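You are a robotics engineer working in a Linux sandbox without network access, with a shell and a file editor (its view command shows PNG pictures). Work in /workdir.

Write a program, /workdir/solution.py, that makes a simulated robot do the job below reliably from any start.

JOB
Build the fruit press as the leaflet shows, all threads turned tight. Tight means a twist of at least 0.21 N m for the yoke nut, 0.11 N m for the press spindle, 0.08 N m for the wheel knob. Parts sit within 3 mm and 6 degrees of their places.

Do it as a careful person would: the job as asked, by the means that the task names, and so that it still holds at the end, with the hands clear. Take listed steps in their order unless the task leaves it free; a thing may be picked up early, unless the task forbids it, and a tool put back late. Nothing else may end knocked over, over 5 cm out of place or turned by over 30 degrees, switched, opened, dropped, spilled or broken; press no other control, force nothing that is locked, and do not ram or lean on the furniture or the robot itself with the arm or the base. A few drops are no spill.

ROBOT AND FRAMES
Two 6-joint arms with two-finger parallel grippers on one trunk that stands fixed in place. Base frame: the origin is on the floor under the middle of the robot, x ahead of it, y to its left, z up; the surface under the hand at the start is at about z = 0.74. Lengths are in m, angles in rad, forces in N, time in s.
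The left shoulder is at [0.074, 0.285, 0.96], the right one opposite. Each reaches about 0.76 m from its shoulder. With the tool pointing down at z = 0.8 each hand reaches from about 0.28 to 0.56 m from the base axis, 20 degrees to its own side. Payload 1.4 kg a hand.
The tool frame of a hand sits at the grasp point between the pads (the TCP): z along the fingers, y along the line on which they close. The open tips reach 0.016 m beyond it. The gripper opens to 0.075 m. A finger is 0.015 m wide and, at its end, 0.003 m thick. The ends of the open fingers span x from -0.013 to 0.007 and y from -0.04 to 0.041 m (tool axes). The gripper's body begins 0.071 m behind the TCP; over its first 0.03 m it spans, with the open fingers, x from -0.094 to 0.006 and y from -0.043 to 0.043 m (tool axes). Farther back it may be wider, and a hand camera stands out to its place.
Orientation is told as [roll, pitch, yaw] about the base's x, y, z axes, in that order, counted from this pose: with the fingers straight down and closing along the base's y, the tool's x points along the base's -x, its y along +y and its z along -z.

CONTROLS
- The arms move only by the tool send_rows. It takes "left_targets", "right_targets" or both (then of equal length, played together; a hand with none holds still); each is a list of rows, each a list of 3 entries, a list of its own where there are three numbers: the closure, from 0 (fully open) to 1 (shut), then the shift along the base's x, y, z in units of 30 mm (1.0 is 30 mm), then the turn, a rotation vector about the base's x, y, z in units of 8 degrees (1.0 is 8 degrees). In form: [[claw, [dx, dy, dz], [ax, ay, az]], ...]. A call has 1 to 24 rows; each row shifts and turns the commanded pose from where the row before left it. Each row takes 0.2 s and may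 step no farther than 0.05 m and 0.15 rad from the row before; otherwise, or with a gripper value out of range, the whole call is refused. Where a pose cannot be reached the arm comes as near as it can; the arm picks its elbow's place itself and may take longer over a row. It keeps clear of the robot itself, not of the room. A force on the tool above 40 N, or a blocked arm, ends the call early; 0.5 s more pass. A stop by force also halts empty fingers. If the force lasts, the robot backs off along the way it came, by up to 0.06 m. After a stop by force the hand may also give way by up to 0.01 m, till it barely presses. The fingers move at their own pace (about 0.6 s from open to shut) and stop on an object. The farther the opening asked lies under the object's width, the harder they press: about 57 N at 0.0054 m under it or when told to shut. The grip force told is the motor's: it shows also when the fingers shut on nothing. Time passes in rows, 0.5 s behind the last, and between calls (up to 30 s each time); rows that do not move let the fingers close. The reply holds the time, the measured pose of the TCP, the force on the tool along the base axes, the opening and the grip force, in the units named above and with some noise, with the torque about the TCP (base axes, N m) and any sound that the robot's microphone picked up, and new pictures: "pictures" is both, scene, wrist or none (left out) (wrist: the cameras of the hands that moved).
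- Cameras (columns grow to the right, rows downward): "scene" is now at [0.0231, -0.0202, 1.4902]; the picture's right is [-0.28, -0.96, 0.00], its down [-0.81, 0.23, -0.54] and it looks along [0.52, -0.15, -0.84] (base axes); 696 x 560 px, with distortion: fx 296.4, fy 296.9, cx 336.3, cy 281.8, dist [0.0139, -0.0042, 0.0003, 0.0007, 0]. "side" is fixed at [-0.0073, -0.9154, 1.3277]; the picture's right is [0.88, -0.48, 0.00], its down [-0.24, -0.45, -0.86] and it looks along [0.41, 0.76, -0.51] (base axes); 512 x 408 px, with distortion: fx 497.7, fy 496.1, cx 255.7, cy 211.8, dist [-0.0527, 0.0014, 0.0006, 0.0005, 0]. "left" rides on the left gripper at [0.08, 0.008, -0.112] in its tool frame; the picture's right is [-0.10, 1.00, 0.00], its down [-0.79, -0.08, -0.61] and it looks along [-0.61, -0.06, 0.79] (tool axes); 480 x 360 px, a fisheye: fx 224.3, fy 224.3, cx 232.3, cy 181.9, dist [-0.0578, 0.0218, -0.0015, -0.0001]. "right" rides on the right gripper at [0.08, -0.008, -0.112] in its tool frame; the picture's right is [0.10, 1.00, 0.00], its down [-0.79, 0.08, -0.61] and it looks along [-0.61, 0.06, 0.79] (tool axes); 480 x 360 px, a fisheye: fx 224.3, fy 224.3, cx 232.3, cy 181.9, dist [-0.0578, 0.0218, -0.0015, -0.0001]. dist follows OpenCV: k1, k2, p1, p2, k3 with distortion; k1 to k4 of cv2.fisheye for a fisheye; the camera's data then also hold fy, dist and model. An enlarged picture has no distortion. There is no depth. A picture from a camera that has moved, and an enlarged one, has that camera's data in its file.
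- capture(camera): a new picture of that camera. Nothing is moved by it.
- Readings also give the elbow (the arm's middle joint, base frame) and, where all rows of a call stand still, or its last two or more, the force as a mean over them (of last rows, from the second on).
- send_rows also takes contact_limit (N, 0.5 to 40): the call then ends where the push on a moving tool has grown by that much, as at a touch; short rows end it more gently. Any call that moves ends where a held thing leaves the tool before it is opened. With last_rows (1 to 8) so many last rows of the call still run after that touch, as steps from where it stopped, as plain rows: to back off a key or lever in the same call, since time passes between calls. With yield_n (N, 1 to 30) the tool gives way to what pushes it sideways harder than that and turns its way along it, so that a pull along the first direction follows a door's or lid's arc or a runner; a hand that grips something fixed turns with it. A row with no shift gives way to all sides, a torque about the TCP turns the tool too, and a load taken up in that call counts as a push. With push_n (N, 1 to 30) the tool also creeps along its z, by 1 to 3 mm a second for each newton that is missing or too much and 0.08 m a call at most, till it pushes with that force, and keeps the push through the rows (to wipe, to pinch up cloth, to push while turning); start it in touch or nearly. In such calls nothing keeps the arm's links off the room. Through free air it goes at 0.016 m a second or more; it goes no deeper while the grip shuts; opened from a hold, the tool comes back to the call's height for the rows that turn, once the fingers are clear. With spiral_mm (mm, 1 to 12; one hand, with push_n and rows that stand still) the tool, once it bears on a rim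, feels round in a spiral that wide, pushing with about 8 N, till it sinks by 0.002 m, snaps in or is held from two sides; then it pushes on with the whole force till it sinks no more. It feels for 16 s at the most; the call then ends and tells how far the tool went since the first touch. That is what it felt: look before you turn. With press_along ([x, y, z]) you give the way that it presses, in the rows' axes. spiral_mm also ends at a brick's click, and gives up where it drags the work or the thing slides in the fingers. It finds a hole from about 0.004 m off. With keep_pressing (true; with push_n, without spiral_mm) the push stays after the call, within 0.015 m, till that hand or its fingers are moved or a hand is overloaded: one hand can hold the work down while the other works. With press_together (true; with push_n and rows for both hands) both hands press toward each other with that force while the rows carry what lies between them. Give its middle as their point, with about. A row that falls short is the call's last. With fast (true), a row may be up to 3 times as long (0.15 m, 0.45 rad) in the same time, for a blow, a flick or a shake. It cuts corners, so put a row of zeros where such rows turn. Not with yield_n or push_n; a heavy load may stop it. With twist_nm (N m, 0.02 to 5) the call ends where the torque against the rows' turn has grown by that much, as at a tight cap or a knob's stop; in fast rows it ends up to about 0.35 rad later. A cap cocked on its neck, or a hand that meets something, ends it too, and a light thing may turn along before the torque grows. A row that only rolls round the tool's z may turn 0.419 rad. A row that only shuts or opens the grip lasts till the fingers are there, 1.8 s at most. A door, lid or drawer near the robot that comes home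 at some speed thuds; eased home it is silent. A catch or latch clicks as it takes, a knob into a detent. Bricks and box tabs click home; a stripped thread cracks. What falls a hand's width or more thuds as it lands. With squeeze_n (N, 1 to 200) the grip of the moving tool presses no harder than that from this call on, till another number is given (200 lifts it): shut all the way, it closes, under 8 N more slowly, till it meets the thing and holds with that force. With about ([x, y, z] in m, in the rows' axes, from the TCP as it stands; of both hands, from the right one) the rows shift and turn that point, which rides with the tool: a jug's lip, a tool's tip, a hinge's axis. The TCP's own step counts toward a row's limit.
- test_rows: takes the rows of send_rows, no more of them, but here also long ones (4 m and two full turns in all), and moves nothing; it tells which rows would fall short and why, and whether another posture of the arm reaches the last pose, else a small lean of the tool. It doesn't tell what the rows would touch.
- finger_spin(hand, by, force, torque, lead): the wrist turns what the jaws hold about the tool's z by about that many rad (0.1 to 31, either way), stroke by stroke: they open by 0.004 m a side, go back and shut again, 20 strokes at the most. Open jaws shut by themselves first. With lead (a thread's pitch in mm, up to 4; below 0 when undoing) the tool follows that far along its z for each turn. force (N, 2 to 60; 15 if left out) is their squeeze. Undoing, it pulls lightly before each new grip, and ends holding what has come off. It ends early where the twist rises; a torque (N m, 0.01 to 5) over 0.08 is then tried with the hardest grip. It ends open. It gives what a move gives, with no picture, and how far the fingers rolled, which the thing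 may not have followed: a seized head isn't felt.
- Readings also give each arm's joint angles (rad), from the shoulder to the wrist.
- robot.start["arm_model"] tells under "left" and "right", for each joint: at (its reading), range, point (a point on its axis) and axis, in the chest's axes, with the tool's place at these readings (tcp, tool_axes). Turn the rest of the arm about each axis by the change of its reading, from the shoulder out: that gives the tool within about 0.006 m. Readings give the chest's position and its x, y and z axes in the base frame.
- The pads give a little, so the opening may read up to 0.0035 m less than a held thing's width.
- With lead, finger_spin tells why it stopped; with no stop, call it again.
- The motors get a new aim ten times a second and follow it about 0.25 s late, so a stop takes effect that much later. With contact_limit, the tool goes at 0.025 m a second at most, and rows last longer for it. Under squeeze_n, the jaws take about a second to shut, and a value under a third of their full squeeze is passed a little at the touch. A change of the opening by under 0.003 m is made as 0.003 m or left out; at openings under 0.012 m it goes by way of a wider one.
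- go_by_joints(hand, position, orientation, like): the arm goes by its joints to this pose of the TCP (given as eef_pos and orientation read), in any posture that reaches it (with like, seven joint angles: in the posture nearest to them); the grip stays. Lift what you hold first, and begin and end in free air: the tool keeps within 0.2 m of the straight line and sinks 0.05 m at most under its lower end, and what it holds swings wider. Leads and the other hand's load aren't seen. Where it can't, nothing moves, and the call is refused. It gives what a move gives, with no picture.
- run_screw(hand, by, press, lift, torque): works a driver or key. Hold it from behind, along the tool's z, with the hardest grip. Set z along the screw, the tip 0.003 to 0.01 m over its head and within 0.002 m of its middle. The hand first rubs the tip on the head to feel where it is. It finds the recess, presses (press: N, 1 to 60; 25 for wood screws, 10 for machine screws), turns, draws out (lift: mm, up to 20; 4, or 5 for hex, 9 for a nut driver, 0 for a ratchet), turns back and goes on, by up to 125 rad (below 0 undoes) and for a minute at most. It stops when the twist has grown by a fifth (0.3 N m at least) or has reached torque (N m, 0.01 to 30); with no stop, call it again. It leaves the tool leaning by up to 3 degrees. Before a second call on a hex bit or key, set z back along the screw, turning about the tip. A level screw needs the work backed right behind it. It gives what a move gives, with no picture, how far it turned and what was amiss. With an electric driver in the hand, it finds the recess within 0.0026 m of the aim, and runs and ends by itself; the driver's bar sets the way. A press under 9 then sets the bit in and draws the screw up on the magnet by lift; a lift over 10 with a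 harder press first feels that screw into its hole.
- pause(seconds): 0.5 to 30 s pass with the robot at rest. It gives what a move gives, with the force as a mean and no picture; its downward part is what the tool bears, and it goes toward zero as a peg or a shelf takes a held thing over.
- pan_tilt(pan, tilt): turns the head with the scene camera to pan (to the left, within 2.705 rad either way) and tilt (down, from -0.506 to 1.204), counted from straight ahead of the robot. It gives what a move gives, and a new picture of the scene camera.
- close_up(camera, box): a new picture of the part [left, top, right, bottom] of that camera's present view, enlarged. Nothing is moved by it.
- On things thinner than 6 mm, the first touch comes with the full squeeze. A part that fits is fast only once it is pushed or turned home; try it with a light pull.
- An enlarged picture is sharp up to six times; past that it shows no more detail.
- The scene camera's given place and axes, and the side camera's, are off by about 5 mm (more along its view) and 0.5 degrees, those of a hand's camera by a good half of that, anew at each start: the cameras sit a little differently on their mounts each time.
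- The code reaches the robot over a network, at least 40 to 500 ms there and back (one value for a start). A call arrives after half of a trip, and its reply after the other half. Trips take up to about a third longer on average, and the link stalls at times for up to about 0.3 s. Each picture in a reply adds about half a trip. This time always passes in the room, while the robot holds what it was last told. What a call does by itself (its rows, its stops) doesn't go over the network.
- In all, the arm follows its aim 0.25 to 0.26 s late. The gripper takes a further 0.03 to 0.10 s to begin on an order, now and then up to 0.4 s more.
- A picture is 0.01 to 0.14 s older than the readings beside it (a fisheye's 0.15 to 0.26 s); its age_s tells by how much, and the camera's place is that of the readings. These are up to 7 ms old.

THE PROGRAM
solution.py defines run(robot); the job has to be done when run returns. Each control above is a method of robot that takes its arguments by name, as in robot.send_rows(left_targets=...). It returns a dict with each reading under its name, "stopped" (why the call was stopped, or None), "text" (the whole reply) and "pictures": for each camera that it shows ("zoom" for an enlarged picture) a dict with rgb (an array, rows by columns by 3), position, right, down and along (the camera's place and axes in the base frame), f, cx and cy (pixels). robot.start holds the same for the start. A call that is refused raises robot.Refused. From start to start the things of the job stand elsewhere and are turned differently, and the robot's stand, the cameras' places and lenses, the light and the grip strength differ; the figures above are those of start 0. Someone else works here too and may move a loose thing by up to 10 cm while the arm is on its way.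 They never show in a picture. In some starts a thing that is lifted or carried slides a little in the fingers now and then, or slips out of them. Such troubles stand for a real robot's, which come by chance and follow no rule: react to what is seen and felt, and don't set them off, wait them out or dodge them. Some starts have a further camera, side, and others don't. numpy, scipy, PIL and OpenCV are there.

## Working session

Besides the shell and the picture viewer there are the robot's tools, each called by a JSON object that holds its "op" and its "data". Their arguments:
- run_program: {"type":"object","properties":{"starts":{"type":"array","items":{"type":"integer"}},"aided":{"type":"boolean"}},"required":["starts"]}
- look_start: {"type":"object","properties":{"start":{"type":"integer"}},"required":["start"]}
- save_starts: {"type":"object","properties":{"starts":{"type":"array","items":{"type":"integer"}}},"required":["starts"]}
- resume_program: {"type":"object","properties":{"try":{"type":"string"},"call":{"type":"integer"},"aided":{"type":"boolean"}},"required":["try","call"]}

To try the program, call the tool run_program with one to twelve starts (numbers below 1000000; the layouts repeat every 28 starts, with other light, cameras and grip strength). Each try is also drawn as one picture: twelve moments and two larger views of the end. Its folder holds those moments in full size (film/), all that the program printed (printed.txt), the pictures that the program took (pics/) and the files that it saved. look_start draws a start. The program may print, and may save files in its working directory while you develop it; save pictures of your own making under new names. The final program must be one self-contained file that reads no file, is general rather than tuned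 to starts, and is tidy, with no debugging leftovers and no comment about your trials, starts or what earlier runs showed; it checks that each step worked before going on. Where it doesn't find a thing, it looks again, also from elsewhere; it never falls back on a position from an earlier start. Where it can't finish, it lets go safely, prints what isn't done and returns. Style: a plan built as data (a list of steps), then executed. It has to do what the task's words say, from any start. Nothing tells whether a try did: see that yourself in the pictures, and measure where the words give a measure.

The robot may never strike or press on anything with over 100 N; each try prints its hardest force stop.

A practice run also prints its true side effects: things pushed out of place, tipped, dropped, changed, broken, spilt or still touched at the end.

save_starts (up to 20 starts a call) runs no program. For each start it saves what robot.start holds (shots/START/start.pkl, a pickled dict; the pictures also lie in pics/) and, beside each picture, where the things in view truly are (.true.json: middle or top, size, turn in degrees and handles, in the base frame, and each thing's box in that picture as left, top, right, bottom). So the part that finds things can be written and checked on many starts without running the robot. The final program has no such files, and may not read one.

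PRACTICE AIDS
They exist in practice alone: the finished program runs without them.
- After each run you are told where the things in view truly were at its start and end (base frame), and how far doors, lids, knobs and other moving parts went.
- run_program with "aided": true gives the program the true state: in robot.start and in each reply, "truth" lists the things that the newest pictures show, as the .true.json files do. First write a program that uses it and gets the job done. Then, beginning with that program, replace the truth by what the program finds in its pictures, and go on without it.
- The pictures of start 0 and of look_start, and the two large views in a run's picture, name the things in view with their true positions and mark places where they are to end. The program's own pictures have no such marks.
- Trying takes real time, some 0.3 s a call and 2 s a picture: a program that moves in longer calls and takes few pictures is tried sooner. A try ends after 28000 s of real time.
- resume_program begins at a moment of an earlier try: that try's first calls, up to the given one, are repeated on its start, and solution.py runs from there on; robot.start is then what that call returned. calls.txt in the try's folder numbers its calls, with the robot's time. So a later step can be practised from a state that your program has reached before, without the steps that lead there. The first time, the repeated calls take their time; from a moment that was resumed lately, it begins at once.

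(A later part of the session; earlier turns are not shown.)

```bash
cd /workdir; for s in 39 93 98 102; do echo == $s; python3 dev/sm.py runs/040_start$s | cut -c1-200 | head -70; done
```

```text
== 39
== runs/040_start39
10 thrust cap right 0/0 10/10 1.7 >table @6 calls 6+0 looks 3 (-74.9 -156.9 0.0 0.0 0.0 105.0)
16 thrust cap right 0/0 10/10 1.7 >table @15 put@22 calls 6+9 looks 4 (-0.5 0.7 0.0 0.0 0.0 -0.0)
31 second nut right 10/10 10/10 1.4 >table @30 put@39 calls 8+9 looks 4 (-2.8 2.6 0.0 0.0 0.0 -0.0)
48 knob right 20/20 10/10 2.8 >table @47 put@56 calls 8+10 looks 4 (0.1 1.4 0.0 0.0 0.0 -0.0)
  66 PULL (-185.5 -41.1 0.0)
  88 TEXT stopped in row 2 (right hand): the arm was blocked; the commanded pose is now the measured one stopped in row 2 (right hand):
  92 TEXT stopped in row 2 (right hand): the arm was blocked; the commanded pose is now the measured one stopped in row 2 (right hand):
  94 TEXT stopped in row 5 (right hand): the arm was blocked; the commanded pose is now the measured one stopped in row 5 (right hand):
  126 PULL (-58.6 -12.7 0.0)
  146 TEXT stopped in row 2 (right hand): the arm was blocked; the commanded pose is now the measured one stopped in row 2 (right hand):
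  148 TEXT stopped in row 5 (right hand): the arm was blocked; the commanded pose is now the measured one stopped in row 5 (right hand):
  153 PULL (-19.5 4.4 0.0)
172 sieve left 30/30 10/10 4.3 @171 calls 8+0 looks 3 (-137.6 244.8 -22.0 0.0 0.0 61.8)
180 sieve left 30/30 10/10 5.1 @179 put@187 calls 7+18 looks 7 (1.6 -0.9 -0.5 -0.0 0.0 0.1)
205 stave 10 right 0/0 10/10 1.5 @204 put@213 calls 8+13 looks 5 (0.0 -0.2 -0.1 -0.4 0.2 0.2)
226 stave 5 right 0/0 10/10 1.6 @225 put@233 calls 7+11 looks 5 (0.6 0.1 -0.2 0.3 -0.7 0.5)
244 stave 9 right 0/0 10/6 1.9 @243 put@250 calls 6+12 looks 5 (0.4 0.0 -0.1 -0.3 -0.5 -0.6)
262 stave 4 right 0/0 10/10 1.4 @261 put@269 calls 7+13 looks 5 (0.7 -0.1 -0.3 -0.0 -0.3 -0.2)
282 stave 8 right 10/10 10/10 2.0 @281 put@289 calls 7+14 looks 5 (-0.3 0.0 -0.1 -0.2 0.1 0.3)
303 stave 3 right 10/10 10/10 2.1 @302 put@310 calls 7+19 looks 6 (-0.2 -0.0 -0.0 -0.5 -0.3 -0.0)
329 stave 7 right 20/20 10/10 2.5 @328 put@336 calls 7+14 looks 5 (0.2 0.0 0.1 -0.5 -0.2 0.1)
350 stave 2 right 20/20 10/6 2.9 @349 put@358 calls 8+13 looks 5 (0.2 -0.0 0.0 -0.6 -0.5 -1.0)
371 stave 6 right 30/30 10/10 4.1 @370 put@379 calls 8+14 looks 5 (-0.2 0.0 -0.0 -0.6 -0.1 0.1)
393 stave 1 right 30/30 10/10 4.2 @392 put@400 calls 7+15 looks 5 (-0.1 -0.1 0.1 -0.8 -0.1 -0.5)
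  415 NOTE slide hoop left 48 (708 56 747) (-93.6 35.2 0.0)
  434 NOTE slid (623 84 747)
434 hoop left 40/40 10/10 6.8 @433 put@442 calls 8+16 looks 7 (1.1 0.1 0.2 -0.1 -0.1 0.1)
458 press block right 30/30 10/10 5.2 @457 put@466 calls 8+18 looks 7 (0.4 0.6 0.3 -0.2 -0.8 -0.0)
484 thrust cap right 0/1 10/10 1.7 @483 put@493 calls 9+13 looks 5 (-0.1 0.2 0.0 0.2 0.7 0.0)
506 yoke right 0/0 10/10 1.7 @505 put@513 calls 7+11 looks 5 (0.5 -0.1 -1.3 -0.3 0.2 -0.2)
524 first nut right 0/0 10/10 2.2 @523 put@532
  544 NOTE caught True screw@544
  577 TEXT stopped in row 6 (right hand): the torque grew by the amount asked; the commanded pose is now the measured one stopped in row
  579 TEXT stopped in row 6 (right hand): the torque grew by the amount asked; the commanded pose is now the measured one stopped in row
  580 SCREWED first nut True calls 8+52 looks 5 (0.4 -0.1 0.7 -0.3 -1.0 -22.0)
584 second nut right 0/0 10/10 2.3 @583 put@593
  604 NOTE caught True screw@604
  646 TEXT stopped in row 6 (right hand): the torque grew by the amount asked; the commanded pose is now the measured one stopped in row
  648 TEXT stopped in row 4 (right hand): the torque grew by the amount asked; the commanded pose is now the measured one stopped in row
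  649 SCREWED second nut True calls 9+60 looks 5 (-0.7 0.0 -1.0 0.5 0.5 -15.3)
653 spindle right 20/20 10/10 4.6 @652 calls 6+0 looks 3 (231.5 -165.8 -105.2 -0.2 -0.6 16.3)
659 spindle right 10/10 10/10 4.5 @656 put@666 screw@673
  698 TEXT stopped in row 14 (right hand): the torque grew by the amount asked; the commanded pose is now the measured one stopped in ro
  700 TEXT stopped in row 4 (right hand): the torque grew by the amount asked; the commanded pose is now the measured one stopped in row
  701 SCREWED spindle True calls 7+39 looks 5 (0.6 -0.2 0.6 0.7 -0.3 0.1)
705 hand wheel left 40/40 10/10 15.4 >table @704 put@714
  714 NOTE back out left
  719 TEXT stopped in row 3 (left hand): the held thing left the tool; the commanded pose is now the measured one stopped in row 3 (left
  720 NOTE mishap the left arm stopped in row 3 (left hand): the held thing left the tool; the commanded pose is now the measured one
  723 MISSING None ['hand wheel']
  729 FOUND hand wheel (466 73 746) tilt 0 None
  729 NOTE still missing []
729 hand wheel right 20/20 10/10 3.1 @725 put@737 calls 8+14 looks 7 (0.2 0.0 0.4 -0.2 0.3 0.3)
751 knob right 20/20 10/10 5.2 @750 put@759
  770 NOTE caught True screw@770
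  809 TEXT stopped in row 14 (right hand): the torque grew by the amount asked; the commanded pose is now the measured one stopped in ro
  811 TEXT stopped in row 4 (right hand): the torque grew by the amount asked; the commanded pose is now the measured one stopped in row
  812 SCREWED knob True calls 8+57 looks 5 (0.2 -0.2 2.1 1.5 -0.1 1.8)
== 93
== runs/040_start93
  13 PULL (-18.2 8.2 0.0)
  19 PULL (-19.4 4.9 0.0)
38 sieve right 0/0 10/10 1.2 @37 put@46 calls 8+12 looks 6 (-0.4 0.4 -0.4 0.0 -0.2 0.3)
58 stave 10 right 0/0 10/10 1.7 @57 put@65 calls 7+12 looks 5 (0.4 -0.2 -0.0 0.1 0.5 -0.7)
77 stave 5 right 0/0 10/10 1.8 @76 put@84 calls 7+12 looks 5 (-0.0 -0.0 -0.1 -0.4 -0.1 1.2)
96 stave 9 right 0/0 10/10 1.8 @95 put@103 calls 7+14 looks 5 (1.3 0.0 -0.1 -0.3 -1.1 1.6)
117 stave 4 right 10/10 10/6 2.2 @116 put@124 calls 7+13 looks 5 (-0.3 -0.0 -0.1 -0.2 0.0 -0.1)
137 stave 8 right 10/10 10/10 1.7 @136 put@144 calls 7+13 looks 5 (0.0 -0.0 -0.1 -0.4 -0.2 0.5)
157 stave 3 right 10/10 6/10 3.0 @156 put@163 calls 6+13 looks 5 (0.2 -0.0 -0.2 0.4 -0.0 0.8)
176 stave 7 right 10/10 10/6 2.4 @175 put@182 calls 6+12 looks 5 (-0.1 -0.1 0.0 -0.8 -0.2 -0.3)
194 stave 2 right 0/0 10/10 1.5 @193 put@201 calls 7+12 looks 5 (-0.3 0.1 0.0 -0.5 -0.3 2.0)
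213 stave 6 right 30/30 10/10 4.1 @212 put@219 calls 6+12 looks 5 (-0.3 -0.1 0.0 -0.5 -0.0 -0.0)
231 stave 1 right 10/10 10/10 1.9 @230 put@238 calls 7+14 looks 5 (-0.1 0.1 -0.1 -0.2 -0.1 0.2)
252 hoop left 40/40 10/10 6.3 @251 calls 7+0 looks 3 (258.9 119.9 -88.8 -0.1 -0.1 -15.7)
259 hoop left 40/40 10/10 6.5 @258 put@266 calls 7+17 looks 7 (0.6 -0.2 0.2 -0.1 -0.2 -0.9)
283 press block right 10/10 10/10 1.7 @282 put@290 calls 7+19 looks 7 (0.1 0.1 -0.5 -0.2 -0.2 -0.0)
309 thrust cap right 0/0 10/10 1.4 @308 put@316 calls 7+12 looks 5 (-0.1 0.1 0.2 0.1 0.8 -0.0)
328 yoke right 0/0 10/10 2.1 @327 put@334 calls 6+10 looks 5 (0.0 0.1 -0.5 0.4 -0.0 0.3)
344 second nut right 0/0 10/10 1.6 @343 put@351
  362 NOTE caught True screw@362
  392 TEXT stopped in row 4 (right hand): the torque grew by the amount asked; the commanded pose is now the measured one stopped in row
  394 TEXT stopped in row 5 (right hand): the torque grew by the amount asked; the commanded pose is now the measured one stopped in row
  395 SCREWED second nut True calls 7+48 looks 5 (-0.5 -0.2 -0.2 -0.7 0.6 -10.7)
399 first nut left 0/0 10/10 8.5 >table @398 put@406 calls 7+9 looks 4 (2.9 -0.0 0.0 0.0 0.0 0.0)
415 first nut right 10/10 10/10 4.4 @414 put@423
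  435 NOTE caught True screw@435
  518 TEXT stopped in row 7 (right hand): the torque grew by the amount asked; the commanded pose is now the measured one stopped in row
  521 TEXT stopped in row 10 (right hand): the torque grew by the amount asked; the commanded pose is now the measured one stopped in ro
  522 SCREWED first nut True calls 8+103 looks 5 (0.2 0.3 0.5 -1.0 1.1 -36.0)
526 spindle right 10/10 10/10 4.7 @525 calls 5+0 looks 3 (-103.5 -320.7 -105.0 -0.1 -0.3 11.6)
531 spindle right 10/10 10/10 4.8 @528 put@539 screw@547
  571 TEXT stopped in row 16 (right hand): the torque grew by the amount asked; the commanded pose is now the measured one stopped in ro
  576 TEXT stopped in row 4 (right hand): the torque grew by the amount asked; the commanded pose is now the measured one stopped in row
  577 SCREWED spindle True calls 8+42 looks 5 (-0.2 -0.1 1.4 -0.1 -0.2 1.0)
581 hand wheel left 0/0 10/10 6.9 >table @580 put@588 calls 7+10 looks 4 (-1.8 -1.7 0.0 0.0 0.0 -0.0)
598 hand wheel right 20/20 10/10 2.5 @597 put@607 calls 9+14 looks 6 (0.2 0.3 0.7 0.0 0.7 -0.6)
621 knob right 10/10 10/10 4.4 @620 put@628
  638 NOTE caught True screw@638
  675 TEXT stopped in row 17 (right hand): the torque grew by the amount asked; the commanded pose is now the measured one stopped in ro
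  680 TEXT stopped in row 4 (right hand): the torque grew by the amount asked; the commanded pose is now the measured one stopped in row
  681 SCREWED knob True calls 7+57 looks 5 (0.5 -0.1 2.1 0.3 0.3 1.8)
== 98
== runs/040_start98
  10 PULL (-59.9 4.0 0.0)
  16 PULL (-59.9 4.0 0.0)
38 sieve right 0/0 10/10 2.1 @37
  48 NOTE mishap the fingers do not get around the sieve
48 sieve right 0/0 10/10 2.8 @48 put@56 calls 8+13 looks 6 (0.8 -0.2 -0.3 -0.1 -0.1 0.1)
69 stave 10 right 0/0 10/10 1.4 @68 put@76 calls 7+12 looks 5 (0.2 0.2 -0.1 -0.2 -0.5 0.1)
88 stave 5 right 0/0 10/10 1.3 @87 put@94 calls 6+12 looks 5 (0.5 0.0 -0.3 0.0 0.1 0.2)
106 stave 9 right 0/0 10/10 1.9 @105 put@113 calls 7+13 looks 5 (0.5 0.1 -0.2 0.4 -0.2 -0.4)
126 stave 4 right 0/0 10/6 1.8 @125 put@133 calls 7+12 looks 5 (-0.6 -0.0 -0.0 -0.4 0.3 1.9)
145 stave 8 right 0/0 10/10 1.2 @144 put@152 calls 7+11 looks 5 (0.3 0.1 -0.2 -0.3 0.3 -0.6)
163 stave 3 right 0/0 10/10 1.8 @162 put@169 calls 6+13 looks 5 (0.7 0.1 -0.1 0.1 -0.4 1.7)
182 stave 7 right 10/10 10/10 1.6 @181 put@188 calls 6+13 looks 5 (0.0 0.1 -0.1 -0.2 -0.1 0.2)
201 stave 2 right 10/10 10/6 2.0 @200 put@208 calls 7+13 looks 5 (0.1 0.2 0.3 -0.6 -0.7 1.8)
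221 stave 6 right 20/20 10/10 2.4 @220 put@228 calls 7+14 looks 5 (-0.5 0.0 -0.0 -0.7 0.5 0.1)
242 stave 1 right 30/30 10/10 4.0 @241 put@250 calls 8+13 looks 5 (0.2 0.0 0.0 -0.7 -0.2 -0.2)
263 hoop right 30/30 10/10 4.6 @262 put@270 calls 7+16 looks 7 (-1.6 -1.2 -0.1 -0.1 0.1 -0.7)
286 press block right 10/10 10/10 1.7 @285 put@294 calls 8+17 looks 7 (0.8 0.2 -0.4 -0.2 -0.2 0.0)
311 thrust cap right 0/0 10/10 1.3 @310 put@318 calls 7+12 looks 5 (-0.4 0.2 0.4 1.1 -0.2 -0.0)
330 yoke right 0/0 10/10 8.8 >table @329 put@338 calls 8+10 looks 4 (-1.9 1.0 0.0 0.0 0.0 0.1)
348 yoke right 0/0 10/10 1.4 @347 put@355 calls 7+10 looks 5 (-0.2 -0.3 -0.5 -0.2 -0.1 -0.1)
365 first nut right 0/0 10/10 1.4 @364 put@372
  382 NOTE caught True screw@382
  410 TEXT stopped in row 5 (right hand): the torque grew by the amount asked; the commanded pose is now the measured one stopped in row
  412 TEXT stopped in row 6 (right hand): the torque grew by the amount asked; the commanded pose is now the measured one stopped in row
  413 SCREWED first nut True calls 7+45 looks 6 (-0.1 0.1 -0.9 -0.5 0.8 -20.9)
417 second nut right 10/10 10/10 2.5 @416 put@423
  435 NOTE caught True screw@435
  469 TEXT stopped in row 5 (right hand): the torque grew by the amount asked; the commanded pose is now the measured one stopped in row
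  471 TEXT stopped in row 5 (right hand): the torque grew by the amount asked; the commanded pose is now the measured one stopped in row
  472 SCREWED second nut True calls 6+53 looks 5 (0.1 -0.4 -0.7 -0.9 0.3 -19.9)
476 spindle right 10/10 10/10 3.2 @475 calls 4+0 looks 3 (-284.1 -90.4 -105.2 -0.1 -0.2 -54.1)
480 spindle right 10/10 10/10 3.2 @477 put@487 screw@494
  517 TEXT stopped in row 16 (right hand): the torque grew by the amount asked; the commanded pose is now the measured one stopped in ro
  522 TEXT stopped in row 4 (right hand): the torque grew by the amount asked; the commanded pose is now the measured one stopped in row
  523 SCREWED spindle True calls 7+40 looks 5 (-0.4 -0.1 0.8 -0.5 -0.0 0.6)
527 hand wheel left 10/10 10/10 6.6 >table @526 calls 7+0 looks 3 (167.0 250.8 0.0 0.0 0.0 82.1)
534 hand wheel left 10/10 10/10 6.6 >table @533 put@540 calls 6+9 looks 4 (-3.0 3.5 0.0 0.0 0.0 0.7)
549 hand wheel right 10/10 10/10 1.8 @548 put@557 calls 8+13 looks 6 (0.2 0.4 0.3 0.0 0.5 0.2)
570 knob right 0/1 10/10 2.1 @569 put@576
  586 NOTE caught True screw@586
  616 TEXT stopped in row 1 (right hand): the torque grew by the amount asked; the commanded pose is now the measured one stopped in row
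  621 TEXT stopped in row 4 (right hand): the torque grew by the amount asked; the commanded pose is now the measured one stopped in row
  622 SCREWED knob True calls 6+50 looks 5 (0.3 0.6 0.9 -1.0 1.4 0.5)
== 102
== runs/040_start102
13 first nut right 0/0 10/10 1.3 >table @6 calls 6+0 looks 3 (74.7 16.9 0.0 0.0 0.0 75.0)
19 first nut right 0/0 10/10 1.3 >table @18 put@26 calls 7+10 looks 4 (3.1 -1.0 0.0 0.0 0.0 0.0)
  36 PULL (-69.6 -7.4 0.0)
59 sieve right 0/0 10/10 2.0 @58 put@67 calls 8+18 looks 8 (-0.3 -0.7 -0.3 -0.1 -0.2 -0.1)
85 stave 10 right 0/0 10/10 1.4 @84 put@93 calls 8+11 looks 6 (0.3 -0.1 0.0 -0.2 0.4 1.0)
104 stave 5 right 10/10 10/10 2.6 @103 put@110 calls 6+12 looks 5 (-0.0 -0.1 -0.1 0.5 0.1 0.6)
122 stave 9 right 0/0 10/10 1.6 @121 put@129 calls 7+11 looks 5 (0.4 -0.1 0.1 0.3 -0.2 1.1)
140 stave 4 right 0/0 10/6 1.8 @139 put@146 calls 6+11 looks 5 (-0.2 0.1 0.1 0.0 -0.2 1.4)
157 stave 8 right 10/10 10/6 2.0 @156 put@164 calls 7+12 looks 5 (-1.1 -0.0 0.1 -0.5 0.8 4.2)
176 stave 3 right 0/0 10/10 1.5 @175 put@183 calls 7+13 looks 5 (-0.0 -0.1 -0.2 -0.4 0.3 1.5)
196 stave 7 right 10/10 10/10 2.1 @195 put@202 calls 6+12 looks 5 (0.7 0.2 0.0 -0.3 -0.5 -0.9)
214 stave 2 right 10/10 10/10 1.8 @213 put@220 calls 6+13 looks 5 (-0.9 0.0 0.0 -0.3 -0.6 3.1)
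233 stave 6 right 20/20 10/10 2.5 @232 put@240 calls 7+13 looks 5 (0.5 0.2 -0.1 -0.4 -0.3 0.0)
253 stave 1 right 30/30 10/10 4.1 @252 put@260 calls 7+13 looks 5 (-0.2 0.0 0.0 -0.4 -0.3 -0.4)
273 hoop right 30/30 10/10 4.6 @272 put@279 calls 6+17 looks 7 (-0.4 0.4 -0.1 -0.2 0.2 -0.4)
296 press block right 20/20 10/10 2.4 @295 put@302 calls 6+13 looks 6 (-0.8 0.3 0.2 -0.3 -0.4 -0.0)
315 thrust cap right 0/1 10/10 1.4 @314 put@322 calls 7+12 looks 6 (-0.4 -0.2 0.2 -0.6 0.3 0.0)
334 yoke right 0/0 10/10 1.6 @333 put@341 calls 7+11 looks 5 (-0.3 -0.1 -0.7 0.1 0.1 0.4)
352 first nut right 0/0 10/10 1.5 @351 put@359
  370 NOTE caught True screw@370
  400 TEXT stopped in row 5 (right hand): the torque grew by the amount asked; the commanded pose is now the measured one stopped in row
  402 TEXT stopped in row 8 (right hand): the torque grew by the amount asked; the commanded pose is now the measured one stopped in row
  403 SCREWED first nut True calls 7+48 looks 6 (0.2 -0.2 -0.3 -0.6 -0.7 -24.8)
407 second nut right 10/10 10/10 2.7 @406 put@413
  423 NOTE caught True screw@423
  453 TEXT stopped in row 7 (right hand): the torque grew by the amount asked; the commanded pose is now the measured one stopped in row
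  455 TEXT stopped in row 4 (right hand): the torque grew by the amount asked; the commanded pose is now the measured one stopped in row
  456 SCREWED second nut True calls 6+47 looks 5 (-0.3 0.1 -0.5 -0.9 0.5 -27.0)
460 spindle right 10/10 10/10 3.5 @459 calls 5+0 looks 3 (200.8 -196.4 -105.2 -0.1 -0.2 41.3)
465 spindle right 10/10 10/10 3.5 @462 put@472 screw@479
  502 TEXT stopped in row 15 (right hand): the torque grew by the amount asked; the commanded pose is now the measured one stopped in ro
  504 TEXT stopped in row 4 (right hand): the torque grew by the amount asked; the commanded pose is now the measured one stopped in row
  505 SCREWED spindle True calls 7+37 looks 5 (-0.1 -0.5 0.5 -0.2 -0.9 0.8)
509 hand wheel left 10/10 10/10 6.6 >table @508 calls 7+0 looks 3 (83.1 198.3 0.0 0.0 0.0 31.7)
516 hand wheel left 0/0 10/10 6.6 >table @515 put@523 calls 7+10 looks 4 (-1.2 1.9 0.0 0.0 0.0 0.4)
533 hand wheel right 10/11 10/10 2.2 @532 put@543 calls 10+15 looks 7 (-0.6 0.1 0.6 -0.3 -0.6 0.6)
558 knob right 0/1 10/10 3.0 @557 put@565
  576 NOTE caught True screw@576
  604 TEXT stopped in row 24 (right hand): the torque grew by the amount asked; the commanded pose is now the measured one stopped in ro
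  609 TEXT stopped in row 4 (right hand): the torque grew by the amount asked; the commanded pose is now the measured one stopped in row
  610 SCREWED knob True calls 7+49 looks 5 (0.8 0.2 1.6 -0.0 1.8 11.7)
```

View /workdir/runs/040_start39/film.png

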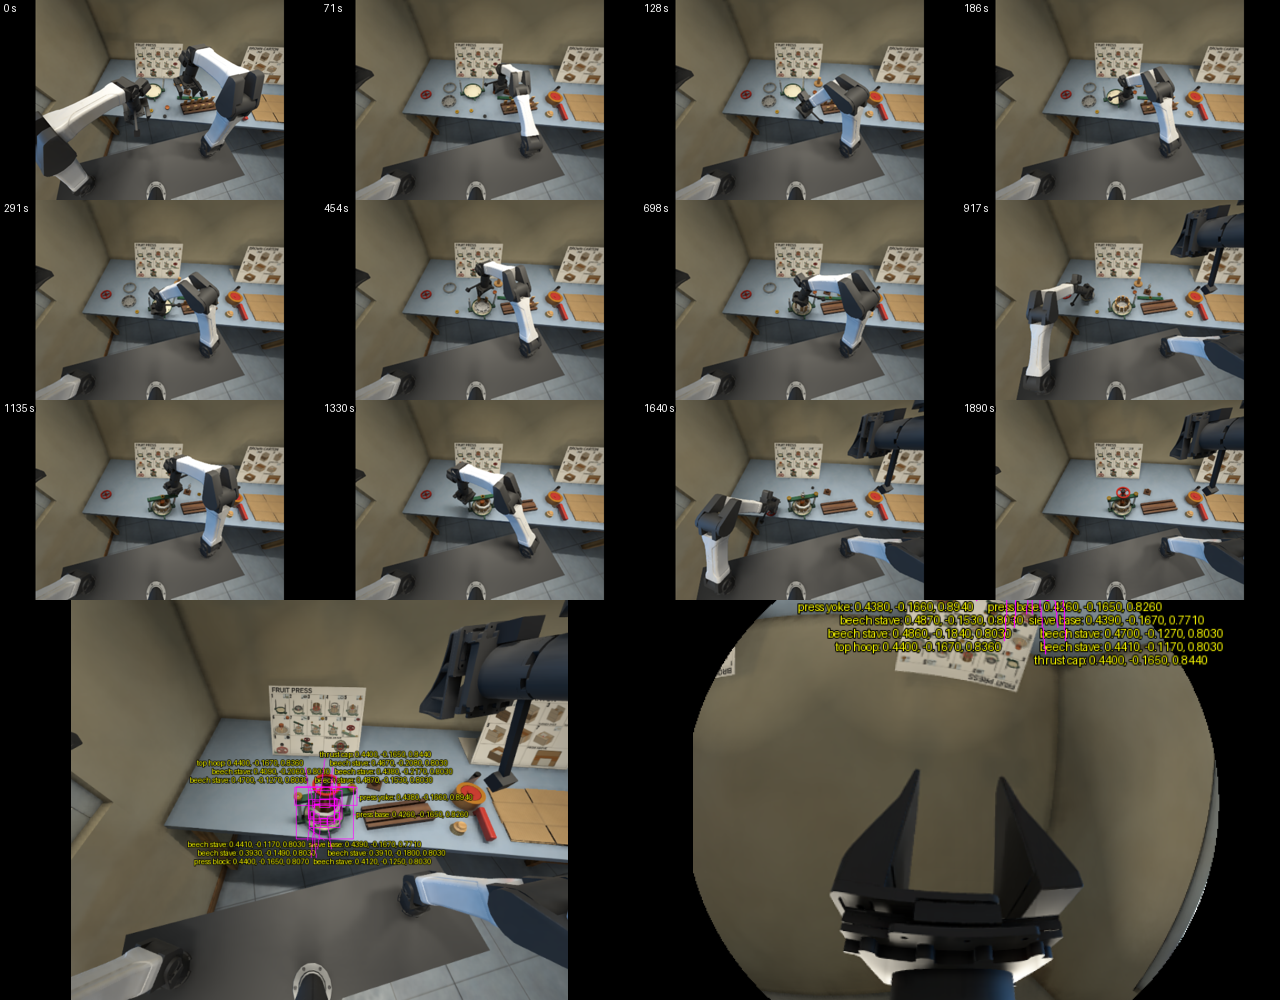

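```bash
cd /workdir; awk -F'[][]' '$2>=705 && $2<=731' runs/040_start39/log.txt | cut -c1-220 | head -50; echo; awk -F'[][]' '$2>=38 && $2<=57' runs/040_start98/log.txt | cut -c1-220 | head -40
```

```text
[705]  LOOK r corr (-0.2 0.5 1.1) (-0.3 -0.1 -0.0) base:294/70/61(-0.1 -1.2 0.0) spindle:248/65/63(0.4 -1.9 -1.6) yoke:545/86/79 rack:539/91/81 0.6s
[705] PLACED spindle (0.6 -0.2 0.6 0.7 -0.3 0.1)
[705] STEP set the wheel on the spindle
[705] CARRY hand wheel left tilt 40/40 gaps 10/10 cost 15.4 to table (485 55 740)
[705] STATE carry 4da394c24f2a call 704 t 1604.8
[706]  r rows14 z547 lag (1.8 1.1 3.0) (0.3 -2.0 0.2) F (1 2 2) M (0.01 0.04 0.01) w41.9
[707]  l rows22 z35 lag (-0.4 -2.3 -9.7) (-0.2 0.3 0.0) F (5 -1 -1) M (0.05 0.02 -0.02) w28.3
[708]  LOOK l corr (6.2 -1.5 12.2) (-1.1 -1.3 0.1) wheel:497/13/4 holder:52/71/68 knob:18/40/36 base:16/60/48 0.1s
[709]  LOOK l corr (-6.0 0.1 -7.1) (0.6 1.1 0.1) wheel:978/71/59(4.3 0.7 0.0) 0.2s
[710]  l rows13 z30 lag (-6.2 -0.7 -10.0) (-0.1 2.2 -0.0) F (5 0 -0) M (0.02 0.05 0.01) w28.3
[711]  l rows12 z39 lag (1.0 -0.4 -0.3) (-0.1 0.1 0.1) F (4 -1 -1) M (0.01 0.04 0.01) w28.3
[712]  l rows6 z42 lag (13.5 -0.6 24.1) (-0.3 -4.7 -0.1) F (-7 -1 1) M (-0.02 -0.03 -0.01) w28.3
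[713]  l rows10 z18 lag (-0.7 1.4 -0.3) (0.0 0.7 -0.1) F (3 -0 -0) M (0.02 0.09 -0.01) w28.3
[714]  l rows1 z23 lag (4.2 2.0 4.7) (0.1 -1.7 0.3) F (-5 1 1) M (-0.03 -0.05 -0.01) w9.4
[714] STATE put 77dd6e8aa4a4 call 714 t 1629.9
[714] NOTE back out left
[715]  l rows7 z30 lag (-14.9 3.1 -17.3) (0.2 3.6 0.3) F (-5 0 -3) M (-0.08 0.00 -0.03) w9.4
[716]  l rows7 z41 lag (-11.8 -0.5 -9.8) (-0.0 3.1 0.3) F (-7 -0 -2) M (-0.05 0.09 -0.01) w9.4
[717]  l rows13 z56 lag (-2.1 5.0 17.9) (-0.0 0.0 0.5) F (-9 6 12) M (0.13 -0.09 0.06) w8.6
[718]  LOOK l corr (-3.0 2.3 -10.5) (0.7 1.0 -0.5)  held 965/55/53 d(0.0 0.0 0.0 0.0 0.0 0.0) 0.2s
[719] TEXT stopped in row 3 (left hand): the held thing left the tool; the commanded pose is now the measured one stopped in row 3 (left hand): the held thing left the tool; the commanded pose is now the measured one
[720] NOTE mishap the left arm stopped in row 3 (left hand): the held thing left the tool; the commanded pose is now the measured one
[720] STATE recover 030aaf3daa54 call 720 t 1642.1
[721]  l rows1 z34 lag (0.1 0.2 -0.0) (0.0 -0.0 0.0) F (-0 0 0) M (0.02 -0.02 0.00) w0.0
[722]  l rows1 z34 lag (0.3 0.4 0.0) (-0.0 0.0 0.1) F (0 -0 0) M (0.00 -0.01 0.02) w16.9
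[723]  l rows7 z84 lag (6.6 -3.0 9.9) (-0.6 -0.8 0.0) F (-1 0 -0) M (-0.01 -0.05 0.02) w16.9
[723] MISSING None ['hand wheel']
[724]  l rows3 z138 lag (6.2 -3.4 11.9) (-0.5 -0.9 -0.0) F (-0 -0 -2) M (-0.07 -0.09 0.00) w16.9
[725]  l rows14 z591 lag (1.2 -2.3 16.2) (-0.2 -2.0 0.3) F (0 1 -2) M (-0.04 -0.03 -0.03) w16.9
[729] FOUND hand wheel (466 73 746) tilt 0 None
[729] NOTE still missing []
[729] CARRY hand wheel right tilt 20/20 gaps 10/10 cost 3.1 to spindle (0 0 82)
[729] STATE carry 336a17569f98 call 725 t 1651.7
[730]  r rows19 z114 lag (2.5 -3.0 -7.9) (-0.4 0.6 -0.4) F (-1 -2 0) M (-0.01 -0.01 0.00) w28.9
[731]  LOOK r corr (0.4 -1.4 0.7) (0.1 -0.2 -0.0) wheel:550/74/72 0.1s

[38]  LOOK r corr (-1.0 -1.2 -0.6) (-0.1 0.2 0.0) base:1012/76/73(7.7 -4.5 0.0) hoop:212/87/75 nut:57/75/71 sieve:56/71/70 0.3s
[38] STEP lay the sieve in the dish
[38] CARRY sieve right tilt 0/0 gaps 10/10 cost 2.1 to press base (0 0 22)
[38] STATE carry 60d10764dce1 call 37 t 73.4
[39]  r rows4 z129 lag (1.6 1.6 3.3) (0.1 -0.6 -0.2) F (0 0 -1) M (-0.01 -0.03 0.02) w24.5
[41]  r rows30 z37 lag (-4.2 -3.0 -12.2) (-1.6 1.6 0.1) F (4 3 -1) M (0.03 0.01 -0.02) w34.6
[42]  LOOK r corr (-2.9 -1.4 -1.8) (-0.3 0.0 0.1) sieve:1010/70/63 base:264/76/71 nut:77/83/78 rack:69/82/71 0.4s
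[43]  LOOK r corr (-0.1 -0.2 0.2) (0.0 0.1 -0.1) sieve:2017/85/83(0.4 -0.2 0.0) hoop:60/61/52 0.2s
[44]  r rows14 z52 lag (2.6 3.0 8.0) (0.4 -0.6 0.1) F (1 1 0) M (0.00 0.04 -0.01) w34.6
[45]  r rows11 z46 lag (1.0 0.3 1.6) (0.1 -0.1 0.1) F (0 2 1) M (-0.04 0.04 0.01) w34.6
[46]  r rows6 z26 lag (2.1 0.8 5.1) (0.2 -0.5 -0.2) F (1 0 0) M (-0.01 0.01 0.03) w34.6
[47]  r rows12 z20 lag (-3.0 -2.2 -0.6) (-0.2 0.6 0.1) F (-2 -2 0) M (-0.04 0.03 -0.02) w34.6
[48]  r rows13 z25 lag (2.4 2.0 4.2) (0.4 -0.4 0.0) F (0 0 1) M (-0.01 0.04 -0.02) w34.6
[48] NOTE mishap the fingers do not get around the sieve
[48] STATE recover 2b196056e2f9 call 48 t 99.9
[48] CARRY sieve right tilt 0/0 gaps 10/10 cost 2.8 to press base (0 0 22)
[48] STATE carry 2b196056e2f9 call 48 t 99.9
[49]  r rows3 z48 lag (1.2 -0.4 -0.9) (-0.3 -0.1 0.0) F (-2 -2 -2) M (0.05 -0.02 -0.01) w34.6
[50]  r rows4 z46 lag (0.2 -0.4 -3.3) (0.0 0.1 -0.0) F (-2 -3 1) M (0.04 -0.02 -0.03) w34.6
[51]  LOOK r corr (1.5 -0.1 1.7) (-0.1 -0.2 0.0) sieve:1055/69/66 base:287/74/68 rack:84/84/73 hoop:78/66/54 0.3s
[52]  LOOK r corr (-0.3 -0.1 -0.0) (0.0 0.1 -0.0) sieve:2109/85/81(0.1 -0.1 0.0) hoop:63/67/53 0.2s
[53]  r rows12 z47 lag (1.6 1.3 3.0) (0.1 -0.3 -0.4) F (-0 0 1) M (0.04 0.05 0.03) w34.6
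[54]  r rows12 z45 lag (0.4 0.5 1.1) (-0.1 -0.3 0.4) F (-0 -0 1) M (-0.02 0.02 -0.03) w34.6
[55]  r rows5 z25 lag (-1.2 1.6 1.2) (0.2 0.1 -0.0) F (-0 -0 1) M (-0.01 -0.01 0.01) w34.6
[56]  r rows1 z25 lag (-0.4 -0.0 -0.4) (-0.1 0.1 0.1) F (-1 0 2) M (-0.16 0.14 0.02) w14.4
[56] STATE put 54c510f85c43 call 56 t 113.5
[57]  r rows4 z64 lag (-5.8 -5.3 -11.1) (-1.3 1.8 -0.1) F (-3 -2 -3) M (-0.06 0.07 0.02) w14.4
```

```bash
cd /workdir; awk -F'[][]' '$2>=66 && $2<=172' runs/040_start39/log.txt | grep -v STATE | cut -c1-130 | head -110
```

```text
[66]  LOOK r corr (-0.0 0.4 -0.8) (0.1 0.2 -0.0) knob:126/38/31(0.7 1.1 0.0) block:280/79/73 cap:160/76/68 base:147/66/55 0.1s
[66] PLACED knob (0.1 1.4 0.0 0.0 0.0 -0.0)
[66] PULL (-185.5 -41.1 0.0)
[67]  r rows3 z110 lag (3.3 1.1 4.4) (-0.3 -0.8 0.1) F (-5 0 -1) M (-0.01 -0.04 0.00) w46.8
[68]  r rows22 z118 lag (2.8 -0.5 0.9) (-0.8 -0.0 0.1) F (2 -1 1) M (0.05 0.05 0.03) w24.7
[69]  LOOK r corr (1.1 -1.5 -0.7) (-0.5 -0.2 0.1) base:741/77/75 rack:218/86/72 yoke:74/42/25 10:57/69/65 0.2s
[70]  LOOK r corr (-0.1 -0.3 -0.8) (0.0 -0.0 -0.1) base:1225/83/78(0.3 -0.6 0.0) cap:54/89/86 block:39/76/51 knob:31/35/24 0.2s
[71]  r rows13 z58 lag (-1.0 0.6 -1.3) (-0.0 0.1 0.1) F (1 1 0) M (0.02 0.01 -0.04) w24.7
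[72]  LOOK r corr (0.8 -0.7 0.1) (0.1 -0.0 -0.1) base:779/82/75(-0.4 0.5 0.0) cap:60/51/41 knob:15/4/4 0.1s
[73]  r rows5 z38 lag (-3.1 0.1 -2.6) (-0.3 0.9 -0.2) F (-0 -0 1) M (-0.02 0.06 0.04) w24.7
[74]  r rows13 z43 lag (1.6 0.6 2.4) (0.1 -0.2 0.1) F (0 -0 0) M (0.00 0.05 -0.02) w24.7
[75]  r rows1 z41 lag (-1.1 -0.4 -2.8) (-0.1 -0.0 0.7) F (0 -0 2) M (0.06 0.09 0.16) w3.4
[76]  r rows3 z41 lag (11.9 3.5 0.9) (0.7 -2.7 0.4) F (11 2 -5) M (0.02 0.24 0.20) w3.6
[77]  r rows2 z41 lag (14.2 4.4 0.6) (1.0 -3.6 0.4) F (12 2 -5) M (0.03 0.28 0.26) w3.6
[78]  r rows2 z41 lag (14.4 4.4 0.5) (1.0 -3.5 0.5) F (11 2 -6) M (0.14 0.27 0.22) w3.6
[79]  r rows2 z40 lag (14.3 4.7 -0.1) (0.8 -3.3 0.5) F (11 2 -7) M (0.12 0.25 0.18) w3.6
[80]  r rows2 z40 lag (14.6 5.0 -0.1) (0.9 -3.3 0.6) F (14 2 -7) M (0.18 0.24 0.16) w3.6
[81]  r rows2 z41 lag (13.1 5.0 -0.0) (0.9 -2.9 0.7) F (15 3 -6) M (0.06 0.12 0.18) w3.6
[82]  r rows2 z41 lag (8.6 4.4 0.1) (0.6 -2.0 0.7) F (17 5 -5) M (-0.07 0.09 0.11) w3.6
[83]  r rows2 z41 lag (5.4 3.9 0.2) (0.5 -1.6 0.8) F (17 3 -5) M (0.02 0.09 0.07) w3.6
[84]  r rows2 z41 lag (3.8 3.6 0.1) (0.5 -1.2 0.8) F (16 3 -2) M (-0.03 0.04 0.16) w3.6
[85]  r rows2 z41 lag (6.3 4.8 0.3) (0.7 -1.7 0.8) F (17 4 -4) M (0.00 0.05 0.12) w3.4
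[86]  r rows2 z41 lag (3.6 4.8 0.6) (0.7 -1.3 1.0) F (17 4 -3) M (0.08 -0.01 0.01) w3.6
[87]  r rows2 z40 lag (2.7 4.6 -0.4) (0.7 -1.0 1.0) F (17 4 -3) M (-0.03 -0.10 0.09) w3.4
[88] TEXT stopped in row 2 (right hand): the arm was blocked; the commanded pose is now the measured one stopped in row 2 (right h
[90]  r rows5 z40 lag (5.3 4.3 -0.5) (1.0 -0.9 0.9) F (17 7 -3) M (-0.17 0.03 0.32) w3.4
[91]  r rows3 z40 lag (11.0 6.9 -0.3) (1.6 -2.2 0.8) F (18 5 -3) M (0.03 0.16 0.29) w3.6
[92] TEXT stopped in row 2 (right hand): the arm was blocked; the commanded pose is now the measured one stopped in row 2 (right h
[94] TEXT stopped in row 5 (right hand): the arm was blocked; the commanded pose is now the measured one stopped in row 5 (right h
[96]  r rows5 z42 lag (6.1 7.5 1.9) (1.5 -1.7 1.0) F (15 3 -4) M (-0.01 0.01 0.25) w3.4
[97]  r rows3 z42 lag (10.9 8.4 1.9) (1.7 -2.9 1.1) F (14 5 -5) M (-0.04 -0.07 0.17) w3.4
[98]  r rows2 z42 lag (13.5 8.9 1.5) (1.9 -3.4 1.1) F (16 4 -6) M (0.13 0.05 0.17) w3.6
[99]  r rows2 z42 lag (12.9 9.1 1.8) (1.9 -3.4 1.1) F (14 4 -4) M (0.03 -0.05 0.18) w3.6
[100]  r rows2 z43 lag (11.4 8.6 2.1) (1.8 -3.2 1.1) F (16 3 -5) M (-0.03 -0.08 0.14) w3.4
[101]  r rows2 z42 lag (11.4 8.8 1.9) (1.9 -3.3 1.1) F (15 3 -3) M (-0.04 -0.10 0.16) w3.4
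[102]  r rows2 z43 lag (11.7 8.8 2.1) (1.9 -3.3 1.1) F (15 4 -6) M (0.01 -0.10 0.15) w3.4
[103]  r rows2 z43 lag (11.3 8.9 2.5) (1.8 -3.3 1.0) F (15 4 -6) M (0.03 -0.04 0.18) w3.4
[104]  r rows2 z43 lag (10.9 8.7 2.4) (1.8 -3.2 1.0) F (14 4 -5) M (0.03 -0.08 0.21) w3.4
[105]  r rows2 z43 lag (9.8 8.1 2.3) (1.8 -3.0 0.8) F (14 4 -5) M (0.05 -0.10 0.10) w3.4
[106]  r rows2 z43 lag (9.8 8.5 2.7) (1.8 -3.0 0.8) F (14 5 -5) M (0.01 -0.11 0.16) w3.4
[107]  r rows2 z43 lag (11.2 8.8 2.1) (1.8 -3.2 0.8) F (14 4 -4) M (0.03 -0.13 0.12) w3.4
[108]  r rows2 z43 lag (11.6 9.2 2.8) (1.8 -3.4 1.0) F (16 4 -8) M (0.11 -0.12 0.10) w3.4
[109]  r rows2 z43 lag (10.9 8.8 2.3) (1.7 -3.3 1.0) F (14 3 -4) M (0.01 -0.14 0.15) w3.4
[110]  r rows2 z43 lag (9.8 8.2 2.4) (1.7 -3.1 1.0) F (14 5 -4) M (0.02 -0.09 0.20) w3.4
[111]  r rows2 z43 lag (13.3 9.0 2.2) (1.8 -3.7 1.0) F (16 4 -7) M (0.04 -0.01 0.21) w3.4
[112]  r rows2 z43 lag (12.2 8.5 2.6) (1.8 -3.6 1.1) F (13 3 -4) M (0.01 -0.18 0.16) w3.4
[113]  r rows2 z43 lag (12.1 8.5 2.3) (1.8 -3.5 1.2) F (14 5 -4) M (-0.01 -0.15 0.13) w3.4
[114]  r rows2 z43 lag (11.7 8.9 2.7) (1.8 -3.4 1.1) F (15 4 -5) M (0.02 -0.18 0.14) w3.4
[115]  r rows2 z43 lag (13.6 9.5 2.5) (1.8 -3.6 1.1) F (15 4 -6) M (0.04 -0.06 0.17) w3.4
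[116]  r rows2 z43 lag (11.5 8.8 2.5) (1.8 -3.5 1.1) F (14 3 -5) M (0.04 -0.16 0.13) w3.4
[117]  r rows2 z43 lag (13.7 9.5 2.4) (1.9 -3.9 1.1) F (16 5 -6) M (0.04 -0.02 0.20) w3.4
[118]  r rows2 z43 lag (12.4 9.1 2.7) (1.9 -3.7 1.1) F (14 4 -5) M (0.07 -0.16 0.16) w3.4
[119]  r rows2 z43 lag (13.0 9.4 2.8) (1.9 -3.8 1.1) F (14 4 -6) M (0.02 -0.21 0.17) w3.4
[120]  r rows2 z43 lag (12.7 9.3 2.9) (1.9 -3.8 1.1) F (14 3 -4) M (-0.03 -0.18 0.18) w3.4
[121]  r rows2 z43 lag (13.7 9.6 2.9) (1.9 -3.9 1.1) F (14 4 -6) M (0.08 -0.15 0.18) w3.4
[122]  r rows2 z43 lag (14.0 9.7 2.9) (1.9 -3.9 1.1) F (16 4 -7) M (0.05 -0.08 0.19) w3.4
[123]  r rows3 z46 lag (7.4 0.7 2.1) (0.2 -2.1 -0.3) F (5 -1 -2) M (0.15 0.08 0.11) w3.4
[124]  r rows1 z45 lag (8.3 0.1 1.8) (0.1 -2.3 -0.4) F (2 1 -0) M (-0.02 0.04 -0.03) w24.2
[125]  r rows5 z66 lag (-4.7 -2.3 2.4) (-0.5 0.7 -0.1) F (0 -0 -0) M (0.01 -0.05 0.00) w24.2
[126]  LOOK r corr (1.2 -6.7 -1.1) (-0.5 0.9 0.1) base:809/71/50(5.2 -4.3 0.0) knob:64/62/56 block:47/37/23 rack:36/36/27 0.2s
[126] PULL (-58.6 -12.7 0.0)
[127]  r rows3 z117 lag (-7.0 -1.7 2.6) (-0.4 0.7 0.3) F (1 -0 -1) M (-0.01 -0.01 0.02) w24.2
[129]  r rows31 z63 lag (-8.5 2.9 -2.1) (-0.9 -1.0 1.3) F (-0 0 1) M (0.00 0.04 -0.02) w24.2
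[130]  LOOK r corr (-0.4 2.2 1.3) (0.3 -0.6 0.2) base:803/47/42 sieve:427/55/51 hoop:171/76/70 wheel:120/60/54 0.2s
[131]  LOOK r corr (1.3 2.0 -4.5) (0.3 -0.2 -0.1) base:1035/57/46(3.6 2.0 0.0) sieve:574/67/64 wheel:152/63/56 hoop:100/90/83 0.3s
[132]  r rows13 z61 lag (-3.0 2.2 1.3) (-0.1 -0.2 0.4) F (-0 -0 2) M (0.03 0.02 0.00) w24.2
[133]  r rows12 z61 lag (0.5 1.7 0.9) (0.3 0.1 0.2) F (-0 -0 1) M (-0.01 0.04 -0.03) w24.2
[134]  r rows4 z41 lag (-1.0 0.0 -0.0) (-0.2 -0.0 0.2) F (1 -1 2) M (0.00 0.04 -0.03) w24.2
[135]  r rows1 z41 lag (5.2 0.6 -0.1) (0.4 -1.0 0.9) F (0 1 2) M (0.03 0.03 0.19) w3.4
[136]  r rows3 z40 lag (10.7 4.1 -0.8) (1.0 -2.3 0.3) F (8 3 -7) M (-0.10 0.03 -0.02) w3.4
[137]  r rows3 z40 lag (14.6 5.5 -0.8) (1.2 -2.9 0.9) F (10 1 -7) M (0.01 0.02 0.11) w3.4
[138]  r rows2 z40 lag (14.1 5.3 -0.9) (1.2 -2.9 0.8) F (12 3 -7) M (-0.05 0.04 0.11) w3.4
[139]  r rows2 z39 lag (14.0 5.7 -1.4) (1.3 -3.0 0.9) F (12 5 -9) M (-0.07 0.04 0.07) w3.4
[140]  r rows2 z39 lag (13.9 5.9 -1.4) (1.4 -3.1 0.9) F (14 5 -8) M (-0.03 -0.05 0.14) w3.4
[141]  r rows2 z39 lag (9.4 5.4 -1.2) (1.4 -2.4 0.7) F (14 4 -6) M (0.04 -0.13 0.13) w3.4
[142]  r rows2 z40 lag (6.8 5.3 -0.9) (1.5 -1.7 0.6) F (14 3 -6) M (0.11 -0.18 0.10) w3.4
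[143]  r rows2 z40 lag (6.1 5.4 -0.7) (1.7 -1.3 0.5) F (15 5 -8) M (0.02 -0.21 0.22) w3.4
[144]  r rows2 z40 lag (4.5 5.0 -1.0) (1.6 -0.9 0.5) F (14 4 -6) M (0.10 -0.23 0.21) w3.4
[145]  r rows2 z40 lag (5.2 5.2 -0.2) (2.0 -1.3 0.6) F (15 5 -6) M (0.08 -0.27 0.11) w3.1
[146] TEXT stopped in row 2 (right hand): the arm was blocked; the commanded pose is now the measured one stopped in row 2 (right 
[148] TEXT stopped in row 5 (right hand): the arm was blocked; the commanded pose is now the measured one stopped in row 5 (right 
[150]  r rows1 z45 lag (0.0 0.0 0.0) (0.0 0.0 0.0) F (1 -1 2) M (0.04 0.03 0.03) w3.1
[151]  r rows1 z44 lag (-2.6 -1.0 -0.9) (-0.2 0.4 -0.0) F (1 1 1) M (0.00 -0.05 0.01) w24.2
[152]  r rows5 z69 lag (-8.3 -3.0 1.9) (-0.2 0.9 -0.0) F (0 -1 -1) M (-0.02 0.01 -0.02) w24.2
[153]  LOOK r corr (-3.0 -4.3 2.7) (-0.4 -0.2 -0.5) base:1316/80/77(1.1 -2.1 0.0) sieve:629/68/58 wheel:207/61/48 nut:84/74/66 0.3
[153] PULL (-19.5 4.4 0.0)
[154]  r rows6 z63 lag (-8.0 0.0 -2.4) (0.9 1.4 0.3) F (0 0 1) M (-0.01 0.04 0.00) w24.2
[155]  LOOK r corr (-0.9 -0.3 0.6) (0.0 -0.0 0.6) base:697/75/74 sieve:249/58/50 hoop:146/74/62 wheel:62/64/60 0.2s
[156]  LOOK r corr (-0.3 -0.4 0.1) (0.0 0.2 -0.1) base:941/73/62(-0.7 0.1 0.0) sieve:410/67/58 hoop:262/79/61 wheel:106/63/56 0.2s
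[157]  r rows12 z59 lag (-4.3 -0.6 -1.0) (-0.2 0.2 -0.1) F (0 0 0) M (0.03 0.03 0.01) w24.2
[158]  r rows13 z60 lag (-1.1 0.3 -0.4) (0.1 0.1 0.3) F (-0 0 0) M (0.03 0.02 -0.02) w24.2
[159]  r rows5 z41 lag (-1.2 0.2 -0.0) (0.0 0.2 0.2) F (1 -1 2) M (0.01 0.01 0.04) w24.2
[160]  r rows1 z40 lag (3.1 -0.1 -0.7) (-0.3 -0.9 -0.8) F (2 -0 1) M (-0.13 0.41 -0.13) w3.4
[161]  r rows3 z41 lag (11.6 -1.7 0.5) (0.4 -2.1 -0.4) F (9 -2 -5) M (0.01 0.37 0.04) w3.6
[162]  r rows2 z40 lag (14.4 -2.0 0.2) (0.5 -2.7 -0.4) F (12 -2 -5) M (-0.02 0.35 0.08) w3.6
[163]  r rows2 z40 lag (14.7 -1.5 0.4) (0.5 -2.9 -0.4) F (13 -3 -7) M (0.19 0.30 0.08) w3.9
[164]  r rows2 z40 lag (14.4 -1.4 0.1) (0.6 -3.1 -0.4) F (13 -4 -8) M (0.08 0.22 0.06) w3.9
[165]  r rows2 z40 lag (13.7 -1.3 0.2) (0.7 -2.9 -0.4) F (13 -1 -7) M (0.03 0.21 0.05) w3.9
[166]  r rows2 z40 lag (13.0 -0.9 -0.2) (0.7 -2.8 -0.4) F (16 -4 -8) M (0.14 0.21 0.04) w3.9
[167]  r rows2 z40 lag (7.1 0.1 -0.0) (0.7 -1.8 -0.4) F (14 -4 -6) M (0.09 0.10 0.06) w3.6
[168]  r rows2 z40 lag (5.1 0.8 0.1) (0.6 -1.3 -0.5) F (14 -3 -4) M (0.10 0.09 0.03) w3.6
[169]  r rows3 z40 lag (5.1 -2.7 0.3) (-0.0 -1.5 -0.4) F (2 -1 -0) M (0.11 0.23 0.06) w3.6
[170]  r rows1 z41 lag (2.4 -3.0 0.4) (-0.4 -1.0 -0.4) F (1 0 -0) M (0.01 -0.02 0.01) w24.7
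[171]  r rows6 z68 lag (2.8 -0.8 2.3) (-0.2 -0.6 -0.3) F (0 -0 -2) M (0.02 -0.02 0.04) w24.7
[172]  LOOK r corr (-0.9 -0.2 -0.6) (0.0 -0.1 -0.4) base:1105/74/63(6.2 -4.2 0.0) sieve:428/68/62 hoop:293/80/67 wheel:52/63/60 0.
[172] STEP lay the sieve in the dish
[172] CARRY sieve left tilt 30/30 gaps 10/10 cost 4.3 to press base (0 0 22)
```

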